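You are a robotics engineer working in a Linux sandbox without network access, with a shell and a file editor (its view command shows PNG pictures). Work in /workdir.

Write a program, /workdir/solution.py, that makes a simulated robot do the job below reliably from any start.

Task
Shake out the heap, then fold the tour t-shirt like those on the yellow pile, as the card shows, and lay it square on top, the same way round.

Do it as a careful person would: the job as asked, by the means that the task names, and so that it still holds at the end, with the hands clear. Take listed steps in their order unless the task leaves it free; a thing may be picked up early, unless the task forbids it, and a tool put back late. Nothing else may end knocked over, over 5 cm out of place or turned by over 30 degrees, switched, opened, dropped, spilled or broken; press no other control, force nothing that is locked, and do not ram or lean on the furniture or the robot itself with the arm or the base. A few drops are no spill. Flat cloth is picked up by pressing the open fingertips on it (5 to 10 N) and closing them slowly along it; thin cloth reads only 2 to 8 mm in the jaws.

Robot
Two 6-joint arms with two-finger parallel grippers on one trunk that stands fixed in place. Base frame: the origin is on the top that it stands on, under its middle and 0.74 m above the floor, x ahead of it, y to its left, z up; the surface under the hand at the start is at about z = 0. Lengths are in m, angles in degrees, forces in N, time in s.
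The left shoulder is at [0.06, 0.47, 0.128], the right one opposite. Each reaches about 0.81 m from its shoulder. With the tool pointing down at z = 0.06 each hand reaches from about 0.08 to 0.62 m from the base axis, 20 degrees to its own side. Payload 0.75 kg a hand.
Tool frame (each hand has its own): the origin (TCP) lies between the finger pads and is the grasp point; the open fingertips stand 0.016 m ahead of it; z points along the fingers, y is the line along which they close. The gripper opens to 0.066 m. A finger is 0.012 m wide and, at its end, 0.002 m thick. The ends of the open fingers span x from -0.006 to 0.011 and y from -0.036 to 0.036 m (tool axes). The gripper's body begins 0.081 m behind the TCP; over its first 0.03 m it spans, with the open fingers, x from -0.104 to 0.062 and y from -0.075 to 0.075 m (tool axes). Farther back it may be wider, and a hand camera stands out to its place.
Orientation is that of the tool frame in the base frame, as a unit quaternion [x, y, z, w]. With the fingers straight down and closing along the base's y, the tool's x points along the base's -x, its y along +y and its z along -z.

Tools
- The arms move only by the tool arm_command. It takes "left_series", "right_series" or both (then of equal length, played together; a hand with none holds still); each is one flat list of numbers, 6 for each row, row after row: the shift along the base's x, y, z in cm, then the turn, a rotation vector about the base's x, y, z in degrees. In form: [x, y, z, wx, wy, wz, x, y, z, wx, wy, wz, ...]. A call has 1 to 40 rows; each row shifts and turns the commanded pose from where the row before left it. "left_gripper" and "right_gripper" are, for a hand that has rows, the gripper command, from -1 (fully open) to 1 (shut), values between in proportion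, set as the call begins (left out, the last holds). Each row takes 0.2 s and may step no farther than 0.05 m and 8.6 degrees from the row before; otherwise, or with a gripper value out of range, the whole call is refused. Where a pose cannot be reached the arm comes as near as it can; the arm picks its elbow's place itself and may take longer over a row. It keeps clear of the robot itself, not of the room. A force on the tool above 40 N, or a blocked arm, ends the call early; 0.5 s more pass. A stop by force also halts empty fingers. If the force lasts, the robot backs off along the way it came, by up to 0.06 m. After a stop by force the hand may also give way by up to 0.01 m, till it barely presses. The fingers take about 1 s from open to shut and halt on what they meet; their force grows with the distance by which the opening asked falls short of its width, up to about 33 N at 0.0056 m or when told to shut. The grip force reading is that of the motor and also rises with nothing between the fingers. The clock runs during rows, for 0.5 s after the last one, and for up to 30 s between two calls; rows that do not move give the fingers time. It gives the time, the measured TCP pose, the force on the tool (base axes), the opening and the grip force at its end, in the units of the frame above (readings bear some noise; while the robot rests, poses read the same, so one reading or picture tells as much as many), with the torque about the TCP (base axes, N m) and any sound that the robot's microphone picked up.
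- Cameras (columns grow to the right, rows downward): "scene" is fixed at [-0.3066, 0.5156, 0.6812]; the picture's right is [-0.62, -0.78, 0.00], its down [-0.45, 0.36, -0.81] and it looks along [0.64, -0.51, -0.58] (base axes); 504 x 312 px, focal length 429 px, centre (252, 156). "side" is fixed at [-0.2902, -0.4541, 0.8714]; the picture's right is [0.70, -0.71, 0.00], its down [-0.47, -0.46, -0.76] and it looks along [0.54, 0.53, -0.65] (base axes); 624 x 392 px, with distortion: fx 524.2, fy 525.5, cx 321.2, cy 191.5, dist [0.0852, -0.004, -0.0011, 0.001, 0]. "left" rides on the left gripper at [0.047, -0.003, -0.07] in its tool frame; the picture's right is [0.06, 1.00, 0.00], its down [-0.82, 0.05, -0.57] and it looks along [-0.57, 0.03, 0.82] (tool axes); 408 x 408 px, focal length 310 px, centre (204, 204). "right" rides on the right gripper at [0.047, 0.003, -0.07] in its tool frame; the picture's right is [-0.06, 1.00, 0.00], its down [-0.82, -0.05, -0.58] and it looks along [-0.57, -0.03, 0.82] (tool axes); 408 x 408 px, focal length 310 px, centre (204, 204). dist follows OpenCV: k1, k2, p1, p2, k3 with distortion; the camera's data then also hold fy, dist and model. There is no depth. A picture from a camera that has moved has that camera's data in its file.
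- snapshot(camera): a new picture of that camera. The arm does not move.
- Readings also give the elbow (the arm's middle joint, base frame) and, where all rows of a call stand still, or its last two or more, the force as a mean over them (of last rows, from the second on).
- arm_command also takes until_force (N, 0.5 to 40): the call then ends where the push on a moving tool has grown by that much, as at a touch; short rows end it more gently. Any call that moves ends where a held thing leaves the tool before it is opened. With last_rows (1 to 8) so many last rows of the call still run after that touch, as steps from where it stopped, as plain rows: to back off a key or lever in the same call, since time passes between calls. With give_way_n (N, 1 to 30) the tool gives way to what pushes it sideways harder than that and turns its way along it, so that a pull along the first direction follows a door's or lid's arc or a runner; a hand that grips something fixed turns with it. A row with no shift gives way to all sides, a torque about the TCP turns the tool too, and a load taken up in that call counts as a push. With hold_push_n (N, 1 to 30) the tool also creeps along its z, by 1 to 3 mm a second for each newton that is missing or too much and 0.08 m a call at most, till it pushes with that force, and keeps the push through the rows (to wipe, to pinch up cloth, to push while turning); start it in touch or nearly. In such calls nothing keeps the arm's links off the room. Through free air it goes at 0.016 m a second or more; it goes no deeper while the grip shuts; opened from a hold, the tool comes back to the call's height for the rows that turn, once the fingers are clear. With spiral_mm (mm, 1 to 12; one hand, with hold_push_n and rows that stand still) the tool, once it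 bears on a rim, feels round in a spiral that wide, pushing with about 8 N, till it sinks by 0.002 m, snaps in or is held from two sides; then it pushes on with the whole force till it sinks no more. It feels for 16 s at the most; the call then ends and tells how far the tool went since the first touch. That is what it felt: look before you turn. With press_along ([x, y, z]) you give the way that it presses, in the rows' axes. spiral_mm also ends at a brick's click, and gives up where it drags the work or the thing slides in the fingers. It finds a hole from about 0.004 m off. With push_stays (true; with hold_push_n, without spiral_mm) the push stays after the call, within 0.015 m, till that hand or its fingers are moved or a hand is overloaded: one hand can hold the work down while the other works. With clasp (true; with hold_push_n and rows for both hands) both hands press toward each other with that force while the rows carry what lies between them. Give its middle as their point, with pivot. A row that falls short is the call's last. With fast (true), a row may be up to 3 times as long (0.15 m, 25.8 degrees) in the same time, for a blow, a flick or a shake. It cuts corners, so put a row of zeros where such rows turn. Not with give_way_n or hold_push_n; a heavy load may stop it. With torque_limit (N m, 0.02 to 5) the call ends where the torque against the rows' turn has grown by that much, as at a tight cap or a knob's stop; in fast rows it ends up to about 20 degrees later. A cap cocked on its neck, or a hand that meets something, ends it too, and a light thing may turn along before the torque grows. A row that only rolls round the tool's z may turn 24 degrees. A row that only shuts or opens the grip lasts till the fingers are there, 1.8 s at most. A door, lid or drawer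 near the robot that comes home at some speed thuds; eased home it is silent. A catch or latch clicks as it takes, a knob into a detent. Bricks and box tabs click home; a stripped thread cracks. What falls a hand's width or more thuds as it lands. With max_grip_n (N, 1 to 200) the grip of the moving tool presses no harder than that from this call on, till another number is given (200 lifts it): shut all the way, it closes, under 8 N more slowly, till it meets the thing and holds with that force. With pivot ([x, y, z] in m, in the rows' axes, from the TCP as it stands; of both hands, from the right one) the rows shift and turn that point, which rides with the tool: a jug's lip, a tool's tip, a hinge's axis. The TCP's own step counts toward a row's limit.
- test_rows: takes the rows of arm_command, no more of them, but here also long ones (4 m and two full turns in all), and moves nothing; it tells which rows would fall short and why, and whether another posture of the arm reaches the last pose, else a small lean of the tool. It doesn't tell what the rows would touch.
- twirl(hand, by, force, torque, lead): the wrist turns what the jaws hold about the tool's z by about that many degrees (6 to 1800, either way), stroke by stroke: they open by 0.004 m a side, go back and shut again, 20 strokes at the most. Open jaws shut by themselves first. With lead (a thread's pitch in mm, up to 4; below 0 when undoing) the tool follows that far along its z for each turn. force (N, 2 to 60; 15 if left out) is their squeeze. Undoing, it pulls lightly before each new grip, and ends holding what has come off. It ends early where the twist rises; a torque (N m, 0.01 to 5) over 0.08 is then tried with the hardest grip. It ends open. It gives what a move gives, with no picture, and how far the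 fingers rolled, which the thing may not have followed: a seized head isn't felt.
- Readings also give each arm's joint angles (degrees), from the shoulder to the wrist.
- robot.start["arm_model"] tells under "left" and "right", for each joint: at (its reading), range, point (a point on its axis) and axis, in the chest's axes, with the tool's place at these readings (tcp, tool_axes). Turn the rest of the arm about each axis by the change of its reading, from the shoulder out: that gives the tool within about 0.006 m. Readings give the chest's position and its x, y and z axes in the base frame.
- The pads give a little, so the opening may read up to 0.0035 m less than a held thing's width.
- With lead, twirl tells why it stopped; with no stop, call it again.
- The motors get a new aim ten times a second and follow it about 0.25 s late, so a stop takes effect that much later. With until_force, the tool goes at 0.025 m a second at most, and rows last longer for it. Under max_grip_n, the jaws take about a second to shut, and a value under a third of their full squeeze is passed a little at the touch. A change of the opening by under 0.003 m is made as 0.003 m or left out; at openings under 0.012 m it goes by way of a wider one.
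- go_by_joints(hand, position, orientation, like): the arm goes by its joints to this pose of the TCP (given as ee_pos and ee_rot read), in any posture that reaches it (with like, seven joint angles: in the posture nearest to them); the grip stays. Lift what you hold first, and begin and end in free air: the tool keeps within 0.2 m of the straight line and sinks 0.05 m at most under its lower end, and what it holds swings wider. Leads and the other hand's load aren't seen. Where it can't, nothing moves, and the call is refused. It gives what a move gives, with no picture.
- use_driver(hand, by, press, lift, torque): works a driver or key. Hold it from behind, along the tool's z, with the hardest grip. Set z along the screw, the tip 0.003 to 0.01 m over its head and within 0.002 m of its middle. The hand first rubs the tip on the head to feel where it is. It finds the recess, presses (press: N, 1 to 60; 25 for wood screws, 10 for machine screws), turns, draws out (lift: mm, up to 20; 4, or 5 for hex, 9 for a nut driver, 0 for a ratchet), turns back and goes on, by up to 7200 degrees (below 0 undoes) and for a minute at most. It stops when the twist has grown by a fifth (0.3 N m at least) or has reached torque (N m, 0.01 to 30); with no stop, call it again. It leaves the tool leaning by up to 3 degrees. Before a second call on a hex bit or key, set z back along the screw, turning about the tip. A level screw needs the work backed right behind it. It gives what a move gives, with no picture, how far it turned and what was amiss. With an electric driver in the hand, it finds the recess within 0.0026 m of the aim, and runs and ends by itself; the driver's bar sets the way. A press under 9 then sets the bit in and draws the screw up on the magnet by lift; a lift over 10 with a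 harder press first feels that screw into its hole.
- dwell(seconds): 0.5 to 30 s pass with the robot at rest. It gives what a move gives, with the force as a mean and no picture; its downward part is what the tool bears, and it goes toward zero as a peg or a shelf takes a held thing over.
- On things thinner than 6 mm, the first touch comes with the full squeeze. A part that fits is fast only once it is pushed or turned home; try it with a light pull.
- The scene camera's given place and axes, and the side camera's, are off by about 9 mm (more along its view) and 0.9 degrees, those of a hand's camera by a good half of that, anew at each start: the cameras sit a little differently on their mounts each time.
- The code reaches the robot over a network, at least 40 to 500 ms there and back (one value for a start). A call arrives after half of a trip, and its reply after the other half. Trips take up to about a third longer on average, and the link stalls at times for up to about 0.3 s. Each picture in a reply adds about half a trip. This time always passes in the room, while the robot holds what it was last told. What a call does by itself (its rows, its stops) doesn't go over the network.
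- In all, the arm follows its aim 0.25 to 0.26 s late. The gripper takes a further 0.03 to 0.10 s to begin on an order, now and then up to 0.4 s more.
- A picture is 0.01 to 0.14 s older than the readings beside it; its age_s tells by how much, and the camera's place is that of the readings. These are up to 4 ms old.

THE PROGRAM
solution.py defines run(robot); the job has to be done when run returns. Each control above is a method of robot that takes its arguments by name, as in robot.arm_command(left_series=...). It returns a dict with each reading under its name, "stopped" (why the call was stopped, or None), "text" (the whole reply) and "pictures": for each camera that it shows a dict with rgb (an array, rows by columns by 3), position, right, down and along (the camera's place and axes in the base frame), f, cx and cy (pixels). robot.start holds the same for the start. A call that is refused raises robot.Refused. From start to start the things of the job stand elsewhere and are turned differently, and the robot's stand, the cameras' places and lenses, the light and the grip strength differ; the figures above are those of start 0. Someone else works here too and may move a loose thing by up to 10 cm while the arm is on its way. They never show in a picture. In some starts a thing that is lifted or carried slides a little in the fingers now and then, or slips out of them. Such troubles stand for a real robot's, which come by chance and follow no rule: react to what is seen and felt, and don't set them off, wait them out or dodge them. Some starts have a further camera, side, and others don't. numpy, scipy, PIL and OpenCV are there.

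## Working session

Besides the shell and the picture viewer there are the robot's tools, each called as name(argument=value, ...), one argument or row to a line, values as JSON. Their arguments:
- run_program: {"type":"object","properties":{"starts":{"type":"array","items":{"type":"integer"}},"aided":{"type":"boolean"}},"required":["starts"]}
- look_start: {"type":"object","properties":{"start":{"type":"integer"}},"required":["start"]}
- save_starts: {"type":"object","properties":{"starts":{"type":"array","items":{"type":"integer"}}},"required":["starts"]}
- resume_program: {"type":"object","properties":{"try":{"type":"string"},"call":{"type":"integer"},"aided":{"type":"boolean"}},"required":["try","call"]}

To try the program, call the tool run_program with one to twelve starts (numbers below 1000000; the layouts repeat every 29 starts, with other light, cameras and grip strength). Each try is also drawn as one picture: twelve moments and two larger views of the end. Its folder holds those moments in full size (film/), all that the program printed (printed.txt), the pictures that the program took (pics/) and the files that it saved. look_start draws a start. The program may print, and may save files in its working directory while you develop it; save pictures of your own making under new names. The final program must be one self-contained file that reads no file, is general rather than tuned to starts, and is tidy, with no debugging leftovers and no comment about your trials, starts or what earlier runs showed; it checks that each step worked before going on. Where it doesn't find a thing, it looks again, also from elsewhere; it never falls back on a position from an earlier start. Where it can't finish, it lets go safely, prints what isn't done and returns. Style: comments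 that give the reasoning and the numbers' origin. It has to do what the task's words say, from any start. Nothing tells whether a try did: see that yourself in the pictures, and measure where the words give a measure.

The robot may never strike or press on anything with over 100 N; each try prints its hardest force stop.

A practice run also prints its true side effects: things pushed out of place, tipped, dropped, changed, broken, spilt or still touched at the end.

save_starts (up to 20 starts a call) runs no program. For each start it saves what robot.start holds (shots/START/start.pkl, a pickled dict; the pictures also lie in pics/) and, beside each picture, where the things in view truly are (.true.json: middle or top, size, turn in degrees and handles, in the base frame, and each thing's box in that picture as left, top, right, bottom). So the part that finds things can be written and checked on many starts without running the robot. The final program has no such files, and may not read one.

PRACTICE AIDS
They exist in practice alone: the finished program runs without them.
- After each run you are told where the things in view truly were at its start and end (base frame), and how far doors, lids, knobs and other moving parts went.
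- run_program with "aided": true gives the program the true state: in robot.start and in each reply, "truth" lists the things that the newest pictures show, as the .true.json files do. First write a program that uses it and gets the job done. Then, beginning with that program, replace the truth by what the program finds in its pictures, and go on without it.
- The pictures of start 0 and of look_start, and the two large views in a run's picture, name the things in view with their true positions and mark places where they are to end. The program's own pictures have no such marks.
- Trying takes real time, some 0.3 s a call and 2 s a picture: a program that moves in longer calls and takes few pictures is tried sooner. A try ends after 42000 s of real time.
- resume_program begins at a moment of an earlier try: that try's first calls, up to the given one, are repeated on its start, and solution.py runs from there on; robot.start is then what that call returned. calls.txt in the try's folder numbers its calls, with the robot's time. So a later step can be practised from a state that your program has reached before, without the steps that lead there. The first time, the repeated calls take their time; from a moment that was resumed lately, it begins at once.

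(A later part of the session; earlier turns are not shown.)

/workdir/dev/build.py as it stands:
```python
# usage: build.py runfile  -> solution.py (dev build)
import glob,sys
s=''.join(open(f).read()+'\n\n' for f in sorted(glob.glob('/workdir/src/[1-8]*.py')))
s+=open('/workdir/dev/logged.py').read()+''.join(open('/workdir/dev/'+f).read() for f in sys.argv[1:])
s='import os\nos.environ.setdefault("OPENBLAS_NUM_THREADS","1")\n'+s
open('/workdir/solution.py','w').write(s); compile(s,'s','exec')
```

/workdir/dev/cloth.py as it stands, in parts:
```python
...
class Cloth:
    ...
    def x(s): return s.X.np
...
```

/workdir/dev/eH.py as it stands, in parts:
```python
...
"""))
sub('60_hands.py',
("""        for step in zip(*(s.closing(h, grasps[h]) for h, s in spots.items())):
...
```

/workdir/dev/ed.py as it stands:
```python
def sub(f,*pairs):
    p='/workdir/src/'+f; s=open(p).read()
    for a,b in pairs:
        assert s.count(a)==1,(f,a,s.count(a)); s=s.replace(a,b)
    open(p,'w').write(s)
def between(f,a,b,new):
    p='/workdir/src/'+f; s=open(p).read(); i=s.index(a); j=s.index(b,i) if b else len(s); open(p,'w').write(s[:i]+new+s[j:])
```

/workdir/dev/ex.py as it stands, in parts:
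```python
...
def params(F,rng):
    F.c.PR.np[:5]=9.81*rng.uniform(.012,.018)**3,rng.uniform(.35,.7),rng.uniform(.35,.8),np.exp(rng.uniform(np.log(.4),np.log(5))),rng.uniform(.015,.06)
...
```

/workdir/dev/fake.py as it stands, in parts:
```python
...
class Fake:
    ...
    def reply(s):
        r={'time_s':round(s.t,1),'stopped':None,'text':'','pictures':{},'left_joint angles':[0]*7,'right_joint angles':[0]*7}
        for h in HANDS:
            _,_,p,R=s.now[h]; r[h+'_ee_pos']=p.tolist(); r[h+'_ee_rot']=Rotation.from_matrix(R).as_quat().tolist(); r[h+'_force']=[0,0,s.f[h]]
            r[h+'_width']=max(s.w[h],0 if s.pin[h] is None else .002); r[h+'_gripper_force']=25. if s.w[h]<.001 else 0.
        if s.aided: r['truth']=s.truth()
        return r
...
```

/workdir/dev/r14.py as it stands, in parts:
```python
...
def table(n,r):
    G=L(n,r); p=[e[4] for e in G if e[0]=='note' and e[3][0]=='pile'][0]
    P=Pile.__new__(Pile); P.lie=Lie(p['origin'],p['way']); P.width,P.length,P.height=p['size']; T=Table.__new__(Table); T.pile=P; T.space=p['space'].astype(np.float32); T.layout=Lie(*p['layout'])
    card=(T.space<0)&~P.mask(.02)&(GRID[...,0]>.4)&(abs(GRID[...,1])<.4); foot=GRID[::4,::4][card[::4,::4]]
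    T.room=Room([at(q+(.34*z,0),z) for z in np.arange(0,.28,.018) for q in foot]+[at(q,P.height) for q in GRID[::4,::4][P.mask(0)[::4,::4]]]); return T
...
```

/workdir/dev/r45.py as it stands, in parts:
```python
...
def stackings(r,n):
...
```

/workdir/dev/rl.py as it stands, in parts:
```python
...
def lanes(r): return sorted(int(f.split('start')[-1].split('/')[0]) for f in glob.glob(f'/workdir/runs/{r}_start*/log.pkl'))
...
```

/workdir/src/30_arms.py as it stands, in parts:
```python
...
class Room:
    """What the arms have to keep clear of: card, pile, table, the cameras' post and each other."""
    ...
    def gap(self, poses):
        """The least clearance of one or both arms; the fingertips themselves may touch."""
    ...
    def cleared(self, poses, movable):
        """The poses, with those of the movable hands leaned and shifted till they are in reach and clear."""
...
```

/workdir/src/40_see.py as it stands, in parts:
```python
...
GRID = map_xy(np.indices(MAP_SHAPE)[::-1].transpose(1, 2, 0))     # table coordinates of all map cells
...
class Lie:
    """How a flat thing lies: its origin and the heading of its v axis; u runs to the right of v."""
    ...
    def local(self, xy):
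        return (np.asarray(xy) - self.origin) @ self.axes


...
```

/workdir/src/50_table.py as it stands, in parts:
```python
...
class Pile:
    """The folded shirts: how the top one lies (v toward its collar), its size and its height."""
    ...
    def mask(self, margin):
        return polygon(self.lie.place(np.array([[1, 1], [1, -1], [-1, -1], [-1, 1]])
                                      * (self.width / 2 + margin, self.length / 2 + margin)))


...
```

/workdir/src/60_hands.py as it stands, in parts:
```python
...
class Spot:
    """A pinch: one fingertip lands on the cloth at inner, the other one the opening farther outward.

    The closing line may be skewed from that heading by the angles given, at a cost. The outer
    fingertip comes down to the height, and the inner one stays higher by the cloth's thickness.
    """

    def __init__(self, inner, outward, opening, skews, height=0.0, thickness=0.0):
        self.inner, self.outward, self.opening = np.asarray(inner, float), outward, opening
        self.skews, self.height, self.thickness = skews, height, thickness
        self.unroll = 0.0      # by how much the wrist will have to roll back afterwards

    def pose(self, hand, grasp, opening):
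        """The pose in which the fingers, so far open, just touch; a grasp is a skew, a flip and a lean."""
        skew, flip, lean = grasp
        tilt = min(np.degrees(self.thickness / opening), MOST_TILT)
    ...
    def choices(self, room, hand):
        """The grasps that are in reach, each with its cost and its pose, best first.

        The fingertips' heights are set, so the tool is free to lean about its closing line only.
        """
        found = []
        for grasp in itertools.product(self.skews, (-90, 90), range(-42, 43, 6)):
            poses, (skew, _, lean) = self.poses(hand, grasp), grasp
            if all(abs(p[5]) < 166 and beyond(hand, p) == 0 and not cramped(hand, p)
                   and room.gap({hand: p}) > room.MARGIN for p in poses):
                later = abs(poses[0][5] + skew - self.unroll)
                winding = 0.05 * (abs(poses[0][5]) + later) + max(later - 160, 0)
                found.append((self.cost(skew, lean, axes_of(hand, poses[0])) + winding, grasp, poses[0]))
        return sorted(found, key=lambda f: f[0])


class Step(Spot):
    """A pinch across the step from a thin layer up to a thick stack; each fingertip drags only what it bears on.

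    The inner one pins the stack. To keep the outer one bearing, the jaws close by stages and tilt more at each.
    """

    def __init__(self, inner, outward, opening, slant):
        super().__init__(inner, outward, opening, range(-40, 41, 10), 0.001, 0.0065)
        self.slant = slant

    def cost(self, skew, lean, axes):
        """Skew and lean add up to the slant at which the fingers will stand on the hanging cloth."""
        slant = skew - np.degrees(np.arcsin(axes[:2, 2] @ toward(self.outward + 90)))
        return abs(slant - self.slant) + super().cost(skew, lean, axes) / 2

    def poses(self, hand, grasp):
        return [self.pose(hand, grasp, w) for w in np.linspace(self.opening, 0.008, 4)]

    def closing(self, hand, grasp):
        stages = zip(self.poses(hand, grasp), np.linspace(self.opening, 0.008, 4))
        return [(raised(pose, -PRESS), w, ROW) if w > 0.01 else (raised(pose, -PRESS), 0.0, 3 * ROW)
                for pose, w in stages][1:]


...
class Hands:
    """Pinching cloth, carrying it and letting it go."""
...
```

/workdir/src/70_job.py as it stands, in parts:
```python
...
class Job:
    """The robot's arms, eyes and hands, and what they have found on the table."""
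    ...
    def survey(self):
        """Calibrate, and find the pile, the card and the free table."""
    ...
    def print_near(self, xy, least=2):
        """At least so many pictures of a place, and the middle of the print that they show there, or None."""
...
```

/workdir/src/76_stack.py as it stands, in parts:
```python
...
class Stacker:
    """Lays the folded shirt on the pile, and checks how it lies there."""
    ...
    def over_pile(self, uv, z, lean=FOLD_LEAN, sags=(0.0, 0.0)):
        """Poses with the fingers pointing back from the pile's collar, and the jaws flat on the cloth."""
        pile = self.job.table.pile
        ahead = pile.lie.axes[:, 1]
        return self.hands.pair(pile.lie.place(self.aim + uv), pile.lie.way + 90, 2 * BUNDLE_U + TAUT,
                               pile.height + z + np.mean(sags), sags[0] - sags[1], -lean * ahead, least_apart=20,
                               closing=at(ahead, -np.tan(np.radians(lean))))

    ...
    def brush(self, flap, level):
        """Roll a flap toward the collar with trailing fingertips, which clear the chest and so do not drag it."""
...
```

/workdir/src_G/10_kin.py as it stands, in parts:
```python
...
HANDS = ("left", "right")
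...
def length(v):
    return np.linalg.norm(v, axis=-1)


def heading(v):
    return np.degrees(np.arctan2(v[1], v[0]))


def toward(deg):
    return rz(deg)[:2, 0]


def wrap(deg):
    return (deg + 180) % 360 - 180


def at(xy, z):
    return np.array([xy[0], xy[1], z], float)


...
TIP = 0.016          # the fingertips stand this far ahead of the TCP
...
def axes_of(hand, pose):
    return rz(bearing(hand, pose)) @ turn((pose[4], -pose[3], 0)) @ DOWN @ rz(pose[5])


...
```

```bash
cd /workdir/dev; cat r45.py | head -30; cat > r59.py <<'E'
from r45 import *
import types
for r in('022','024'):
  for n in lanes(r):
    for s in stackings(r,n):
        l=Lie(s['pl']['origin'],s['pl']['way']); W,Ln,H=s['pl']['size']
        pile=Pile.__new__(Pile); pile.lie,pile.width,pile.length,pile.height=l,W,Ln,H
        room=Room([at(p,H) for p in GRID[::4,::4][pile.mask(0)[::4,::4]]])
        A=types.SimpleNamespace(room=room,pose=dict(s['pinch']['pose'])); Hd=Hands(A); Hd.pinched=dict(A.pose); Hd.held={h:(p[:3]+TIP*axes_of(h,p)[:,2])[:2] for h,p in Hd.pinched.items()}
        K=Stacker(types.SimpleNamespace(arms=A,hands=Hd,table=types.SimpleNamespace(pile=pile))); o=[]
        for uv,z,lean in(((0,.08),.23,0),((0,-.12),.21,45),((0,-.03),.09,45),((0,.063),.026,45)):
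            P=K.over_pile(uv,z,lean); Q=room.cleared(P,HANDS); t=[]
            for h in HANDS:
                B=axes_of(h,Q[h]); zz=np.r_[B[:2,2]@l.axes,B[2,2]]; y=np.r_[B[:2,1]@l.axes,B[2,1]]; y*=np.sign(y[1])
                t.append('b%.0f s%.0f r%.0f yu%.2f d%.0f'%(np.degrees(np.arctan2(-zz[1],-zz[2])),np.degrees(np.arcsin(zz[0])),Q[h][5],y[0],1e3*length(Q[h][:3]-P[h][:3])))
            o.append(' '.join(t)+' g%.0f'%(room.gap(Q)*1e3))
        if n in(58,84,94,97,99,100,115): print(n,'%.0f'%wrap(l.way),' | '.join(o))
E
python3 r59.py
```

```text
# r45.py "[(round,n)..]" : every stacking: hang (fixed), release (fixed, left, right), laid (top, fixed)
from r5 import *
def gam(im): im=im[...,::-1].astype(np.float32); return (255*(im/im.max())**.7).astype(np.uint8)
def crop(p,c,r):
    u=p.project(c); k=int(r*p.lens[0,0]/length(c-p.pos)); big=cv2.copyMakeBorder(p.rgb,400,400,400,400,0); return gam(cv2.getRectSubPix(big,(2*k,2*k),(float(u[0]+400),float(u[1]+400))))
def stackings(r,n):
    G=L(n,r); out=[]; P=[]; cur=None
    for k,t,w,a,rep in G:
        if k=='snapshot': P+=[C.correct(Picture(m,p)) if 'C' in locals() else None for m,p in rep['pictures'].items()]
        if k=='arm_command':
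            if cur is not None and 'rel' in cur and 'relP' not in cur: cur['relP']=P
            if cur is not None and 'pinch' in cur and 'pinP' not in cur: cur['pinP']=P
            P=[] if cur is None or 'relP' not in cur else P; last=rep
            if cur is not None and 'relP' in cur and P is cur['relP']: P=[]
        if k!='note': continue
        if a[0]=='cal': C=Calibration(rep['errors']); C.errors=rep['errors']; wood=rep['wood']
        if a[0]=='pile': pl=rep
        if a[0]=='lie': lie=rep
        if a[0]=='spots': spots=rep['spots']
        if a[0]=='pinch' and any('slant' in s for s in spots.values()): cur=dict(r=r,n=n,t=t,pl=pl,wood=wood,lie=lie,spots=spots,pinch=rep,C=C)
        if cur is None: continue
        if a[0]=='look' and a[1]=='hang': cur.update(hang=rep,hangP=P,hangR=last)
        if a[0]=='release' and 'hang' in cur: cur.update(rel=rep,relR=last); P=[]
        if a[0]=='label': cur['label']=rep['label']
        if a[0]=='look' and a[1]=='laid' and 'rel' in cur: cur.update(P=P,tr=rep['truth']); out.append(cur); cur=None; P=[]
    return out
if __name__=='__main__':
    rows=[]
    for r,n in eval(sys.argv[1]):
        for s in stackings(r,n):
58 14 b3 s41 r-7 yu0.03 d0 b-0 s-20 r-39 yu0.00 d0 g40 | b64 s28 r-34 yu0.11 d1 b46 s-20 r26 yu-0.01 d0 g12 | b48 s24 r-26 yu0.02 d0 b47 s-26 r-2 yu-0.01 d0 g10 | b48 s24 r-18 yu0.02 d0 b47 s-26 r-28 yu-0.01 d0 g23
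84 7 b-7 s51 r7 yu-0.06 d0 b-0 s-20 r-57 yu0.00 d0 g76 | b57 s37 r-21 yu0.10 d0 b46 s-21 r-3 yu-0.00 d0 g48 | b50 s32 r-12 yu0.04 d0 b46 s-20 r-31 yu-0.00 d0 g30 | b49 s36 r-6 yu0.03 d0 b46 s-20 r-48 yu-0.01 d0 g19
94 -9 b-16 s49 r-163 yu-0.14 d0 b-0 s-20 r-29 yu0.00 d0 g105 | b50 s36 r-188 yu0.04 d0 b46 s-19 r34 yu-0.01 d0 g26 | b47 s35 r-180 yu0.01 d0 b46 s-20 r8 yu-0.00 d0 g67 | b43 s46 r-178 yu-0.01 d0 b46 s-20 r-19 yu-0.00 d0 g17
97 -18 b-29 s47 r-152 yu-0.26 d0 b-0 s-20 r-25 yu0.00 d0 g107 | b43 s35 r-173 yu-0.01 d0 b46 s-19 r26 yu-0.01 d0 g72 | b39 s39 r-168 yu-0.05 d0 b46 s-20 r5 yu-0.01 d0 g81 | b27 s53 r-171 yu-0.15 d0 b46 s-20 r-16 yu-0.01 d0 g22
97 -18 b-29 s47 r-152 yu-0.26 d0 b-0 s-20 r-25 yu0.00 d0 g107 | b43 s35 r-173 yu-0.01 d0 b46 s-19 r26 yu-0.01 d0 g72 | b39 s39 r-168 yu-0.05 d0 b46 s-20 r5 yu-0.01 d0 g81 | b27 s53 r-171 yu-0.15 d0 b46 s-20 r-16 yu-0.01 d0 g22
99 26 b6 s46 r-9 yu0.06 d0 b-0 s-20 r-74 yu0.00 d0 g67 | b67 s36 r-37 yu0.18 d0 b25 s-44 r-18 yu0.20 d0 g72 | b48 s24 r-28 yu0.02 d0 b47 s-25 r-57 yu-0.01 d0 g22 | b48 s24 r-21 yu0.02 d0 b47 s-25 r-64 yu-0.02 d0 g21
100 -12 b-21 s47 r-156 yu-0.19 d0 b-0 s-20 r-33 yu0.00 d0 g102 | b46 s34 r-179 yu0.01 d0 b46 s-20 r19 yu-0.01 d0 g70 | b43 s35 r-173 yu-0.01 d0 b46 s-20 r-3 yu-0.01 d0 g74 | b37 s48 r-173 yu-0.07 d0 b46 s-20 r-24 yu-0.01 d0 g20
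115 -2 b-6 s36 r17 yu-0.05 d0 b-0 s-20 r-35 yu0.00 d0 g41 | b48 s24 r-9 yu0.02 d0 b47 s-25 r17 yu-0.01 d0 g22 | b48 s24 r-0 yu0.02 d0 b47 s-25 r-5 yu-0.01 d0 g23 | b46 s27 r7 yu0.01 d0 b46 s-22 r-25 yu-0.01 d0 g20
```

```bash
cd /workdir/dev; cat > r60.py <<'E'
from r45 import *
import types
for r in('022','024'):
  for n in lanes(r):
    for s in stackings(r,n):
        l=Lie(s['pl']['origin'],s['pl']['way']); bl=Lie(*s['lie']['lie']); o=[]
        for h in HANDS:
            pin=s['pinch']['pose'][h]; B=axes_of(h,pin); sk=wrap(2*(heading(B[:,1])-bl.way))/2; sl=sk-np.degrees(np.arcsin(B[:2,2]@toward(bl.way+90)))
            o.append('%s at%s o/s/r%s skew%.0f slant%.0f unroll%.0f w%.1f -> roll%.0f'%(h[0],pin[:2].round(2),pin[3:].round(),sk,sl,s['spots'][h]['unroll'],s['pinch']['w'][h]*1e3,s['rel']['pose'][h][5]))
        print(n,'way%.0f bl%.0f'%(wrap(l.way),bl.way),*o)
        if n in(94,93):
            sp=Step.__new__(Step); vars(sp).update(s['spots']['left']); print([(round(c,1),g,p[3:].round().tolist()) for c,g,p in sp.choices(Room(),'left')[:8]])
E
python3 r60.py
```

```text
58 way14 bl87 l at[0.36 0.03] o/s/r[-13. -24. 149.] skew-20 slant-47 unroll134 w7.4 -> roll-6 r at[0.23 0.03] o/s/r[ -3. -22.  62.] skew10 slant30 unroll110 w8.4 -> roll-38
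73 way14 bl98 l at[0.41 0.05] o/s/r[ -2. -14. 162.] skew-40 slant-53 unroll125 w6.5 -> roll-5 r at[0.28 0.03] o/s/r[  7. -26.  45.] skew10 slant36 unroll102 w8.6 -> roll-46
82 way14 bl101 l at[0.41 0.1 ] o/s/r[-10. -20. 155.] skew-30 slant-52 unroll119 w8.4 -> roll1 r at[0.26 0.08] o/s/r[  7. -26.  46.] skew10 slant36 unroll110 w8.0 -> roll-56
84 way7 bl91 l at[0.31 0.07] o/s/r[-10. -20. 152.] skew-30 slant-52 unroll111 w8.5 -> roll10 r at[0.18 0.06] o/s/r[ -4. -22.  64.] skew10 slant30 unroll130 w8.3 -> roll-55
93 way5 bl91 l at[0.37 0.09] o/s/r[-12. -18. 161.] skew-30 slant-52 unroll117 w5.6 -> roll12 r at[0.24 0.09] o/s/r[  9. -31.  48.] skew20 slant52 unroll115 w7.8 -> roll-48
[(np.float64(29.6), (-30, 90, -18), [-15.0, -11.0, 163.0]), (np.float64(31.6), (-20, 90, -24), [-19.0, -16.0, 153.0]), (np.float64(33.0), (-20, 90, -18), [-13.0, -13.0, 152.0]), (np.float64(34.2), (-30, -90, 18), [-15.0, -11.0, -17.0]), (np.float64(34.5), (-40, -90, 6), [-5.0, -6.0, -8.0]), (np.float64(35.4), (-20, 90, -30), [-24.0, -19.0, 153.0]), (np.float64(35.5), (-10, 90, -30), [-20.0, -23.0, 143.0]), (np.float64(35.5), (-20, 90, -12), [-8.0, -11.0, 152.0])]
94 way-9 bl84 l at[0.37 0.03] o/s/r[ -4. -14.  -9.] skew-40 slant-53 unroll108 w8.0 -> roll-158 r at[0.24 0.04] o/s/r[ -4. -17.  55.] skew20 slant36 unroll101 w9.0 -> roll-25
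[(np.float64(28.9), (-40, -90, 6), [-5.0, -6.0, -6.0]), (np.float64(30.7), (-30, -90, 12), [-10.0, -9.0, -16.0]), (np.float64(31.7), (-30, 90, -12), [-10.0, -9.0, 164.0]), (np.float64(32.5), (-40, -90, 0), [1.0, -6.0, -7.0]), (np.float64(33.6), (-20, 90, -18), [-14.0, -13.0, 154.0]), (np.float64(33.6), (-20, -90, 18), [-14.0, -13.0, -26.0]), (np.float64(34.1), (-30, -90, 6), [-4.0, -7.0, -16.0]), (np.float64(35.0), (-30, 90, -6), [-4.0, -7.0, 163.0])]
97 way-18 bl91 l at[0.38 0.07] o/s/r[ -3. -14. -12.] skew-40 slant-53 unroll90 w8.9 -> roll-143 r at[0.25 0.07] o/s/r[  2. -27.  57.] skew10 slant36 unroll92 w8.4 -> roll-24
97 way-18 bl98 l at[0.4 0.1] o/s/r[ -3. -14. -14.] skew-40 slant-53 unroll88 w7.3 -> roll-143 r at[0.27 0.09] o/s/r[ 10. -31.  48.] skew10 slant42 unroll83 w8.6 -> roll-25
99 way26 bl102 l at[0.34 0.1 ] o/s/r[ -8. -21. 147.] skew-30 slant-52 unroll125 w8.0 -> roll-10 r at[0.21 0.08] o/s/r[  1. -22.  50.] skew10 slant30 unroll134 w9.2 -> roll-74
100 way-12 bl85 l at[0.38 0.07] o/s/r[ -5. -14.  -6.] skew-40 slant-53 unroll103 w7.9 -> roll-150 r at[0.25 0.08] o/s/r[  7. -32.  53.] skew20 slant52 unroll105 w7.0 -> roll-33
103 way2 bl97 l at[0.37 0.08] o/s/r[-10. -20. 154.] skew-30 slant-52 unroll112 w7.3 -> roll10 r at[0.24 0.07] o/s/r[  0. -22.  52.] skew10 slant30 unroll95 w8.1 -> roll-33
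110 way5 bl90 l at[0.4  0.09] o/s/r[-15. -22. 154.] skew-20 slant-47 unroll124 w8.9 -> roll8 r at[0.26 0.09] o/s/r[ 11. -31.  46.] skew20 slant52 unroll102 w7.0 -> roll-36
112 way22 bl94 l at[0.33 0.08] o/s/r[-10. -20. 153.] skew-30 slant-52 unroll128 w8.5 -> roll-6 r at[0.2  0.08] o/s/r[  1. -27.  58.] skew10 slant36 unroll139 w7.8 -> roll-71
115 way-2 bl103 l at[0.37 0.07] o/s/r[ -8. -21. 147.] skew-30 slant-52 unroll96 w6.3 -> roll19 r at[0.24 0.04] o/s/r[  3. -22.  46.] skew10 slant30 unroll91 w6.7 -> roll-35
```

```bash
cd /workdir/dev; python3 - <<'E'
from ed import *
sub('60_hands.py',("""by the cloth's thickness.
    \"\"\"
""","""by the cloth's thickness.
    \"\"\"
    MOST_ROLL = 160
"""),("max(later - 160, 0)","max(later - self.MOST_ROLL, 0)"),
("""tilt more at each.
    \"\"\"
""","""tilt more at each.
    \"\"\"
    MOST_ROLL = 110     # leaning over the pile will take up the rest of the wrist's range
"""))
E
python3 r60.py | grep -A1 "^94" | tail -1 | cut -c1-300; cat > r61.py <<'E'
from ex import *
import lib
def one(n):
    F=Fake(n%29,n//29); params(F,np.random.default_rng(n)); J=Job(F); J.survey(); K=Stacker(J); p=J.table.pile; o=[]
    for u in(-.08,0,.08):
        J.print_near(p.lie.origin,3); t=F.reply()['time_s'] if 0 else J.arms.reply['time_s']
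        play=J.arms.play; paths=[]
        def pl(P,op): paths.append(P['right']); return play(P,op)
        J.arms.play=pl; K.brush(np.array([[u,.04],[u,.07]]),p.height+.034); J.arms.play=play
        tips=[q[:3]+TIP*axes_of('right',q)[:,2] for q in paths[-1]]
        o.append((round(J.arms.reply['time_s']-t,1),J.arms.stopped,paths[-1][3][3:].round().tolist(),[(np.r_[p.lie.local(x[:2]),x[2]-p.height]*1e3).round().astype(int).tolist() for x in tips[::3]]))
    print(n,'%.0f'%wrap(p.lie.way),F.warn,*o,sep='\n  ',flush=True)
with mp.Pool(2,maxtasksperchild=1) as p: p.map(one,[0,10,12,28],1)
E
python3 r61.py
```

```text
[(np.float64(31.7), (-30, 90, -12), [-10.0, -9.0, 164.0]), (np.float64(33.6), (-20, 90, -18), [-14.0, -13.0, 154.0]), (np.float64(35.0), (-30, 90, -6), [-4.0, -7.0, 163.0]), (np.float64(36.1), (-20, 90, -12), [-8.0, -10.0, 154.0]), (np.float64(36.5), (-10, 90, -24), [-16.0, -19.0, 144.0]), (np.float
0
  16
  {}
  (4.5, False, [-6.0, 19.0, 73.0], [[-70, 22, 85], [-70, 22, 40], [-70, 82, 33], [-70, 142, 27]])
  (4.6, False, [-8.0, 19.0, 68.0], [[0, 22, 85], [0, 22, 40], [0, 82, 33], [0, 142, 27]])
  (4.5, False, [-10.0, 17.0, 60.0], [[70, 22, 85], [70, 22, 40], [70, 82, 33], [70, 142, 27]])
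10
  -16
  {}
  (4.3, False, [-4.0, 20.0, 80.0], [[-70, 22, 85], [-70, 22, 40], [-70, 82, 33], [-70, 142, 27]])
  (4.6, False, [-4.0, 20.0, 77.0], [[0, 22, 85], [0, 22, 40], [0, 82, 33], [0, 142, 27]])
  (4.5, False, [-6.0, 19.0, 74.0], [[70, 22, 85], [70, 22, 40], [70, 82, 33], [70, 142, 27]])
12
  28
  {}
  (4.7, False, [-15.0, 13.0, 41.0], [[-70, 22, 85], [-70, 22, 40], [-70, 82, 33], [-70, 142, 27]])
  (5.0, False, [-17.0, 10.0, 30.0], [[0, 22, 85], [0, 22, 40], [0, 82, 33], [0, 142, 27]])
  (4.9, False, [-19.0, 6.0, 16.0], [[70, 22, 85], [70, 22, 40], [70, 82, 33], [70, 142, 27]])
28
  1
  {}
  (4.5, False, [-7.0, 19.0, 70.0], [[-70, 22, 85], [-70, 22, 40], [-70, 82, 33], [-70, 142, 27]])
  (4.6, False, [-8.0, 18.0, 66.0], [[0, 22, 85], [0, 22, 40], [0, 82, 33], [0, 142, 27]])
  (4.5, False, [-10.0, 17.0, 60.0], [[70, 22, 85], [70, 22, 40], [70, 82, 33], [70, 142, 27]])
```

```bash
cd /workdir/dev; rm -rf ../src_H; cp -r ../src ../src_H; python3 build.py goH.py
tail -22 ../solution.py; df -h /workdir | tail -1
```

```text
    def tilts(*a):
        k=int(rng.choice([0,1,2,2])); g=globals(); g['SHAKE_TILT'],g['LAY_TILT']=[(.10,.10),(.17,.10),(.17,.135)][k]; R.note('tilt',k=k); R.note('say','T%d'%k)
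    after(Spreader,'lay_by_side',None,tilts)
    hg=Spreader.hang
    def hang2(s,span,depth,squared):
        hg(s,span,depth,squared)
        if squared: E.snap('scene'); R.note('hung',truth=tr(),pose=dict(A.pose))
    Spreader.hang=hang2
def job(R):
    J=Job(R); watch(J,R); S,K=Spreader(J),Stacker(J)
    for n in range(20):
        try: attempt(J,S,K,n>0); R.note('say','DONE'); J.stage='spread'
        except TimeoutError as x: R.note('say','END '+str(x)); return
        except (Trouble,R.Refused,ValueError,IndexError,cv2.error) as x:
            import traceback
            R.note('trouble',text=str(x),tb=traceback.format_exc()); J.stage='spread'
def run(robot):
    import traceback
    cv2.setNumThreads(1); globals()['JOB_SECONDS']=2000
    R=Logged(robot); R.until=time.time()+265*60; V=LANES.get(int(os.getcwd().split('start')[-1].split('_')[0]),{}); globals().update(V); R.note('variant',V=V)
    try: job(R)
    except Exception: R.note('error',text=traceback.format_exc())
/dev/vda        252G  4.0G   78G   5% /
```

run_program(
  starts=[117,121,123,124,126,127,129,130,133,134,136,137],
  aided=true,
)

```text
start 117: the program ran to its end; ended at 565 s after 298 calls; force stops 0; side effects: tour tee is still touched; picture: runs/025_start117/film.png
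truly, at the start (base frame, m): tour t-shirt middle [0.186, 0.163, 0.036], its own corners (two of the hem, then the upper outer ends) [[0.259, 0.159, 0.003], [0.174, 0.142, 0.02], [0.17, 0.264, 0.001], [0.24, 0.086, 0.001]], the middle of its top edge [0.093, 0.211, 0.003], 17% lying open; orange patch plug middle [0.328, -0.489, 0.007], turned 11.0 degrees; orange patch plug middle [0.292, -0.489, 0.007], turned 172.0 degrees; red patch plug middle [0.253, -0.489, 0.007], turned 8.0 degrees; orange patch lead middle [0.31, -0.6, 0.003]; red patch plug middle [0.217, -0.489, 0.007], turned 155.0 degrees; red patch lead middle [0.235, -0.6, 0.003]; folded tour t-shirt middle [0.168, -0.239, 0.031], turned -118.0 degrees; folded tour t-shirt middle [0.16, -0.242, 0.01], turned -121.0 degrees
truly, at the end (base frame, m): tour t-shirt middle [0.297, 0.181, 0.009], its own corners (two of the hem, then the upper outer ends) [[0.461, -0.02, 0.001], [0.246, 0.021, 0.002], [0.083, 0.148, 0.001], [0.492, 0.329, 0.023]], the middle of its top edge [0.246, 0.336, 0.002], 71% lying open; folding card middle [0.6, 0.02, 0.133], turned -94.0 degrees; folded tour t-shirt middle [0.168, -0.239, 0.031], turned -118.0 degrees; folded tour t-shirt middle [0.16, -0.242, 0.01], turned -121.0 degrees

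start 121: the program ran to its end; ended at 573 s after 336 calls; force stops 1, the hardest at 41 N; side effects: tour tee is still touched; picture: runs/025_start121/film.png
truly, at the start (base frame, m): tour t-shirt middle [0.194, 0.127, 0.036], its own corners (two of the hem, then the upper outer ends) [[0.121, 0.131, 0.003], [0.206, 0.148, 0.02], [0.21, 0.026, 0.001], [0.14, 0.204, 0.001]], the middle of its top edge [0.287, 0.079, 0.003], 17% lying open; orange patch plug middle [0.328, -0.539, 0.007], turned 11.0 degrees; orange patch plug middle [0.292, -0.539, 0.007], turned 172.0 degrees; red patch plug middle [0.253, -0.539, 0.007], turned 8.0 degrees; red patch plug middle [0.217, -0.539, 0.007], turned 155.0 degrees; orange patch lead middle [0.31, -0.65, 0.003]; red patch lead middle [0.235, -0.65, 0.003]; folded tour t-shirt middle [0.115, -0.21, 0.031], turned -75.0 degrees; folded tour t-shirt middle [0.111, -0.217, 0.01], turned -78.0 degrees
truly, at the end (base frame, m): tour t-shirt middle [0.348, 0.433, 0.018], its own corners (two of the hem, then the upper outer ends) [[0.336, 0.244, 0.01], [0.397, 0.352, 0.024], [0.347, 0.512, 0.02], [0.308, 0.253, 0.005]], the middle of its top edge [0.368, 0.412, 0.002], 26% lying open; folded tour t-shirt middle [0.116, -0.21, 0.031], turned -76.0 degrees; folded tour t-shirt middle [0.112, -0.217, 0.01], turned -78.0 degrees; folding card middle [0.604, -0.033, 0.133], turned -82.0 degrees

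start 123: the program ran to its end; ended at 610 s after 356 calls; force stops 0; side effects: none; picture: runs/025_start123/film.png
truly, at the start (base frame, m): tour t-shirt middle [0.186, 0.163, 0.036], its own corners (two of the hem, then the upper outer ends) [[0.259, 0.159, 0.003], [0.174, 0.142, 0.02], [0.17, 0.264, 0.001], [0.24, 0.086, 0.001]], the middle of its top edge [0.093, 0.211, 0.003], 17% lying open; orange patch plug middle [0.328, -0.489, 0.007], turned 11.0 degrees; orange patch plug middle [0.292, -0.489, 0.007], turned 172.0 degrees; red patch plug middle [0.253, -0.489, 0.007], turned 8.0 degrees; orange patch lead middle [0.31, -0.6, 0.003]; red patch plug middle [0.217, -0.489, 0.007], turned 155.0 degrees; red patch lead middle [0.235, -0.6, 0.003]; folded tour t-shirt middle [0.119, -0.227, 0.031], turned -97.0 degrees; folded tour t-shirt middle [0.113, -0.232, 0.01], turned -100.0 degrees; folding card middle [0.599, -0.092, 0.133], turned -100.0 degrees
truly, at the end (base frame, m): tour t-shirt middle [0.303, 0.161, 0.004], its own corners (two of the hem, then the upper outer ends) [[0.457, -0.099, 0.004], [0.121, -0.075, 0.008], [0.047, 0.292, 0.001], [0.58, 0.266, 0.009]], the middle of its top edge [0.315, 0.35, 0.002], 94% lying open; folding card middle [0.599, -0.092, 0.133], turned -100.0 degrees; folded tour t-shirt middle [0.119, -0.227, 0.031], turned -97.0 degrees; folded tour t-shirt middle [0.113, -0.232, 0.01], turned -100.0 degrees; orange patch plug middle [0.328, -0.489, 0.007], turned 11.0 degrees

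start 124: the program ran to its end; ended at 589 s after 334 calls; force stops 0; side effects: tour tee is still touched; picture: runs/025_start124/film.png
truly, at the start (base frame, m): tour t-shirt middle [0.177, 0.189, 0.035], its own corners (two of the hem, then the upper outer ends) [[0.152, 0.249, 0.001], [0.199, 0.198, 0.001], [0.165, 0.083, 0.002], [0.137, 0.165, 0.001]], the middle of its top edge [0.156, 0.174, 0.078], 17% lying open; orange patch plug middle [0.328, -0.489, 0.007], turned 11.0 degrees; orange patch plug middle [0.292, -0.489, 0.007], turned 172.0 degrees; red patch plug middle [0.253, -0.489, 0.007], turned 8.0 degrees; orange patch lead middle [0.31, -0.6, 0.003]; red patch plug middle [0.217, -0.489, 0.007], turned 155.0 degrees; red patch lead middle [0.235, -0.6, 0.003]; folded tour t-shirt middle [0.16, -0.22, 0.031], turned -79.0 degrees; folded tour t-shirt middle [0.155, -0.226, 0.01], turned -82.0 degrees
truly, at the end (base frame, m): tour t-shirt middle [0.326, 0.182, 0.007], its own corners (two of the hem, then the upper outer ends) [[0.139, -0.022, 0.002], [0.454, -0.048, 0.005], [0.538, 0.297, 0.014], [0.08, 0.239, 0.001]], the middle of its top edge [0.324, 0.365, 0.003], 84% lying open; folding card middle [0.595, -0.045, 0.133], turned -100.0 degrees; folded tour t-shirt middle [0.16, -0.22, 0.031], turned -79.0 degrees; folded tour t-shirt middle [0.155, -0.226, 0.01], turned -82.0 degrees

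start 126: the program ran to its end; ended at 610 s after 295 calls; force stops 0; side effects: tour tee is still touched; picture: runs/025_start126/film.png
truly, at the start (base frame, m): tour t-shirt middle [0.186, 0.113, 0.036], its own corners (two of the hem, then the upper outer ends) [[0.259, 0.109, 0.003], [0.174, 0.092, 0.02], [0.17, 0.214, 0.001], [0.24, 0.036, 0.001]], the middle of its top edge [0.093, 0.161, 0.003], 17% lying open; orange patch plug middle [0.328, -0.539, 0.007], turned 11.0 degrees; orange patch plug middle [0.292, -0.539, 0.007], turned 172.0 degrees; red patch plug middle [0.253, -0.539, 0.007], turned 8.0 degrees; red patch plug middle [0.217, -0.539, 0.007], turned 155.0 degrees; orange patch lead middle [0.31, -0.65, 0.003]; red patch lead middle [0.235, -0.65, 0.003]; folded tour t-shirt middle [0.182, -0.192, 0.031], turned -106.0 degrees; folded tour t-shirt middle [0.175, -0.196, 0.01], turned -109.0 degrees
truly, at the end (base frame, m): tour t-shirt middle [0.333, 0.214, 0.011], its own corners (two of the hem, then the upper outer ends) [[0.248, 0.214, 0.014], [0.406, -0.051, 0.007], [0.153, 0.078, 0.008], [0.48, 0.456, 0.017]], the middle of its top edge [0.234, 0.349, 0.003], 56% lying open; folding card middle [0.611, -0.033, 0.133], turned -94.0 degrees; folded tour t-shirt middle [0.182, -0.192, 0.031], turned -106.0 degrees; folded tour t-shirt middle [0.175, -0.196, 0.01], turned -109.0 degrees

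start 127: the program ran to its end; ended at 586 s after 301 calls; force stops 0; side effects: none; picture: runs/025_start127/film.png
truly, at the start (base frame, m): tour t-shirt middle [0.177, 0.139, 0.035], its own corners (two of the hem, then the upper outer ends) [[0.152, 0.199, 0.001], [0.199, 0.148, 0.001], [0.165, 0.033, 0.002], [0.137, 0.115, 0.001]], the middle of its top edge [0.156, 0.124, 0.078], 17% lying open; orange patch plug middle [0.328, -0.539, 0.007], turned 11.0 degrees; orange patch plug middle [0.292, -0.539, 0.007], turned 172.0 degrees; red patch plug middle [0.253, -0.539, 0.007], turned 8.0 degrees; red patch plug middle [0.217, -0.539, 0.007], turned 155.0 degrees; orange patch lead middle [0.31, -0.65, 0.003]; red patch lead middle [0.235, -0.65, 0.003]; folded tour t-shirt middle [0.177, -0.208, 0.031], turned -76.0 degrees; folded tour t-shirt middle [0.173, -0.215, 0.01], turned -79.0 degrees; folding card middle [0.61, -0.1, 0.133], turned -98.0 degrees
truly, at the end (base frame, m): tour t-shirt middle [0.364, 0.137, 0.01], its own corners (two of the hem, then the upper outer ends) [[0.302, 0.303, 0.005], [0.382, 0.364, 0.002], [0.21, 0.153, 0.006], [0.435, -0.053, 0.021]], the middle of its top edge [0.28, 0.024, 0.015], 49% lying open

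start 129: the program ran to its end; ended at 571 s after 323 calls; force stops 0; side effects: tour tee is still touched; picture: runs/025_start129/film.png
truly, at the start (base frame, m): tour t-shirt middle [0.203, 0.101, 0.035], its own corners (two of the hem, then the upper outer ends) [[0.228, 0.041, 0.001], [0.181, 0.092, 0.001], [0.215, 0.207, 0.002], [0.243, 0.125, 0.001]], the middle of its top edge [0.224, 0.116, 0.078], 17% lying open; orange patch plug middle [0.328, -0.539, 0.007], turned 11.0 degrees; orange patch plug middle [0.292, -0.539, 0.007], turned 172.0 degrees; red patch plug middle [0.253, -0.539, 0.007], turned 8.0 degrees; red patch plug middle [0.217, -0.539, 0.007], turned 155.0 degrees; orange patch lead middle [0.31, -0.65, 0.003]; red patch lead middle [0.235, -0.65, 0.003]; folded tour t-shirt middle [0.185, -0.198, 0.031], turned -100.0 degrees; folded tour t-shirt middle [0.179, -0.203, 0.01], turned -102.0 degrees
truly, at the end (base frame, m): tour t-shirt middle [0.358, 0.285, 0.014], its own corners (two of the hem, then the upper outer ends) [[0.302, 0.197, 0.027], [0.305, 0.126, 0.002], [0.371, 0.077, 0.01], [0.352, 0.577, 0.0]], the middle of its top edge [0.281, 0.328, 0.003], 36% lying open; folding card middle [0.594, -0.069, 0.133], turned -95.0 degrees; folded tour t-shirt middle [0.186, -0.198, 0.031], turned -100.0 degrees; folded tour t-shirt middle [0.179, -0.203, 0.01], turned -102.0 degrees; orange patch plug middle [0.292, -0.539, 0.007], turned 172.0 degrees; red patch plug middle [0.253, -0.539, 0.007], turned 8.0 degrees; orange patch plug middle [0.328, -0.539, 0.007], turned 11.0 degrees; red patch plug middle [0.217, -0.539, 0.007], turned 155.0 degrees; orange patch lead middle [0.31, -0.65, 0.003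]; red patch lead middle [0.235, -0.65, 0.003]

start 130: the program ran to its end; ended at 621 s after 282 calls; force stops 0; side effects: tour tee is still touched; picture: runs/025_start130/film.png
truly, at the start (base frame, m): tour t-shirt middle [0.177, 0.189, 0.035], its own corners (two of the hem, then the upper outer ends) [[0.152, 0.249, 0.001], [0.199, 0.198, 0.001], [0.165, 0.083, 0.002], [0.137, 0.165, 0.001]], the middle of its top edge [0.156, 0.174, 0.078], 17% lying open; orange patch plug middle [0.292, -0.489, 0.007], turned 172.0 degrees; orange patch plug middle [0.328, -0.489, 0.007], turned 11.0 degrees; red patch plug middle [0.253, -0.489, 0.007], turned 8.0 degrees; red patch plug middle [0.217, -0.489, 0.007], turned 155.0 degrees; orange patch lead middle [0.31, -0.6, 0.003]; red patch lead middle [0.235, -0.6, 0.003]; folded tour t-shirt middle [0.193, -0.25, 0.031], turned -64.0 degrees; folded tour t-shirt middle [0.191, -0.258, 0.01], turned -67.0 degrees
truly, at the end (base frame, m): tour t-shirt middle [0.275, 0.177, 0.005], its own corners (two of the hem, then the upper outer ends) [[0.434, -0.062, 0.006], [0.13, -0.067, 0.007], [0.007, 0.264, 0.001], [0.502, 0.297, 0.006]], the middle of its top edge [0.259, 0.378, 0.002], 90% lying open; folding card middle [0.601, 0.037, 0.133], turned -101.0 degrees; folded tour t-shirt middle [0.193, -0.25, 0.031], turned -64.0 degrees; folded tour t-shirt middle [0.191, -0.258, 0.01], turned -67.0 degrees; patch chart middle [0.409, -0.422, -0.172], turned -90.0 degrees

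start 133: the program ran to its end; ended at 595 s after 331 calls; force stops 0; side effects: tour tee is still touched; picture: runs/025_start133/film.png
truly, at the start (base frame, m): tour t-shirt middle [0.194, 0.127, 0.036], its own corners (two of the hem, then the upper outer ends) [[0.121, 0.131, 0.003], [0.206, 0.148, 0.02], [0.21, 0.026, 0.001], [0.14, 0.204, 0.001]], the middle of its top edge [0.287, 0.079, 0.003], 17% lying open; orange patch plug middle [0.328, -0.539, 0.007], turned 11.0 degrees; orange patch plug middle [0.292, -0.539, 0.007], turned 172.0 degrees; red patch plug middle [0.253, -0.539, 0.007], turned 8.0 degrees; red patch plug middle [0.217, -0.539, 0.007], turned 155.0 degrees; orange patch lead middle [0.31, -0.65, 0.003]; red patch lead middle [0.235, -0.65, 0.003]; folded tour t-shirt middle [0.148, -0.211, 0.031], turned -77.0 degrees; folded tour t-shirt middle [0.144, -0.218, 0.01], turned -80.0 degrees; folding card middle [0.612, -0.097, 0.133], turned -95.0 degrees
truly, at the end (base frame, m): tour t-shirt middle [0.324, 0.158, 0.239], its own corners (two of the hem, then the upper outer ends) [[0.291, -0.113, 0.377], [0.361, 0.082, 0.167], [0.331, 0.421, 0.384], [0.326, 0.029, 0.026]], the middle of its top edge [0.355, 0.297, 0.12], 20% lying open; folded tour t-shirt middle [0.148, -0.211, 0.031], turned -77.0 degrees; folded tour t-shirt middle [0.144, -0.218, 0.01], turned -80.0 degrees; folding card middle [0.613, -0.097, 0.133], turned -95.0 degrees

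start 134: the program ran to its end; ended at 631 s after 380 calls; force stops 1, the hardest at 40 N; side effects: none; picture: runs/025_start134/film.png
truly, at the start (base frame, m): tour t-shirt middle [0.186, 0.163, 0.036], its own corners (two of the hem, then the upper outer ends) [[0.259, 0.159, 0.003], [0.174, 0.142, 0.02], [0.17, 0.264, 0.001], [0.24, 0.086, 0.001]], the middle of its top edge [0.093, 0.211, 0.003], 17% lying open; orange patch plug middle [0.328, -0.489, 0.007], turned 11.0 degrees; orange patch plug middle [0.292, -0.489, 0.007], turned 172.0 degrees; red patch plug middle [0.253, -0.489, 0.007], turned 8.0 degrees; orange patch lead middle [0.31, -0.6, 0.003]; red patch plug middle [0.217, -0.489, 0.007], turned 155.0 degrees; red patch lead middle [0.235, -0.6, 0.003]; folded tour t-shirt middle [0.14, -0.222, 0.031], turned -77.0 degrees; folded tour t-shirt middle [0.136, -0.229, 0.01], turned -79.0 degrees
truly, at the end (base frame, m): tour t-shirt middle [0.288, 0.027, 0.012], its own corners (two of the hem, then the upper outer ends) [[0.28, 0.106, 0.01], [0.215, 0.118, 0.01], [0.326, 0.089, 0.007], [0.232, 0.062, 0.013]], the middle of its top edge [0.267, 0.158, 0.002], 29% lying open; folding card middle [0.609, 0.063, 0.133], turned -93.0 degrees; folded tour t-shirt middle [0.143, -0.224, 0.031], turned -78.0 degrees; folded tour t-shirt middle [0.136, -0.229, 0.01], turned -79.0 degrees

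start 136: the program ran to its end; ended at 609 s after 346 calls; force stops 0; side effects: tour tee is still touched; picture: runs/025_start136/film.png
truly, at the start (base frame, m): tour t-shirt middle [0.177, 0.189, 0.035], its own corners (two of the hem, then the upper outer ends) [[0.152, 0.249, 0.001], [0.199, 0.198, 0.001], [0.165, 0.083, 0.002], [0.137, 0.165, 0.001]], the middle of its top edge [0.156, 0.174, 0.078], 17% lying open; orange patch plug middle [0.328, -0.489, 0.007], turned 11.0 degrees; orange patch plug middle [0.292, -0.489, 0.007], turned 172.0 degrees; red patch plug middle [0.253, -0.489, 0.007], turned 8.0 degrees; orange patch lead middle [0.31, -0.6, 0.003]; red patch plug middle [0.217, -0.489, 0.007], turned 155.0 degrees; red patch lead middle [0.235, -0.6, 0.003]; folded tour t-shirt middle [0.13, -0.251, 0.031], turned -90.0 degrees; folded tour t-shirt middle [0.124, -0.257, 0.01], turned -92.0 degrees
truly, at the end (base frame, m): tour t-shirt middle [0.339, 0.201, 0.008], its own corners (two of the hem, then the upper outer ends) [[0.408, -0.051, 0.002], [0.317, 0.104, 0.004], [0.471, 0.475, 0.012], [0.147, 0.079, 0.001]], the middle of its top edge [0.222, 0.34, 0.002], 62% lying open; folding card middle [0.6, 0.055, 0.133], turned -79.0 degrees; folded tour t-shirt middle [0.13, -0.251, 0.031], turned -90.0 degrees; folded tour t-shirt middle [0.124, -0.257, 0.01], turned -92.0 degrees

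start 137: the program ran to its end; ended at 573 s after 340 calls; force stops 0; side effects: tour tee is still touched; picture: runs/025_start137/film.png
truly, at the start (base frame, m): tour t-shirt middle [0.177, 0.139, 0.035], its own corners (two of the hem, then the upper outer ends) [[0.152, 0.199, 0.001], [0.199, 0.148, 0.001], [0.165, 0.033, 0.002], [0.137, 0.115, 0.001]], the middle of its top edge [0.156, 0.124, 0.078], 17% lying open; orange patch plug middle [0.328, -0.539, 0.007], turned 11.0 degrees; orange patch plug middle [0.292, -0.539, 0.007], turned 172.0 degrees; red patch plug middle [0.253, -0.539, 0.007], turned 8.0 degrees; red patch plug middle [0.217, -0.539, 0.007], turned 155.0 degrees; orange patch lead middle [0.31, -0.65, 0.003]; red patch lead middle [0.235, -0.65, 0.003]; folded tour t-shirt middle [0.128, -0.231, 0.031], turned -80.0 degrees; folded tour t-shirt middle [0.124, -0.238, 0.01], turned -82.0 degrees; folding card middle [0.625, -0.137, 0.133], turned -88.0 degrees
truly, at the end (base frame, m): tour t-shirt middle [0.347, 0.215, 0.008], its own corners (two of the hem, then the upper outer ends) [[0.258, 0.165, 0.002], [0.418, -0.054, 0.013], [0.146, 0.107, 0.001], [0.495, 0.454, 0.003]], the middle of its top edge [0.239, 0.368, 0.002], 67% lying open; folding card middle [0.625, -0.137, 0.133], turned -88.0 degrees; folded tour t-shirt middle [0.128, -0.232, 0.031], turned -80.0 degrees; folded tour t-shirt middle [0.124, -0.238, 0.01], turned -82.0 degrees
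```

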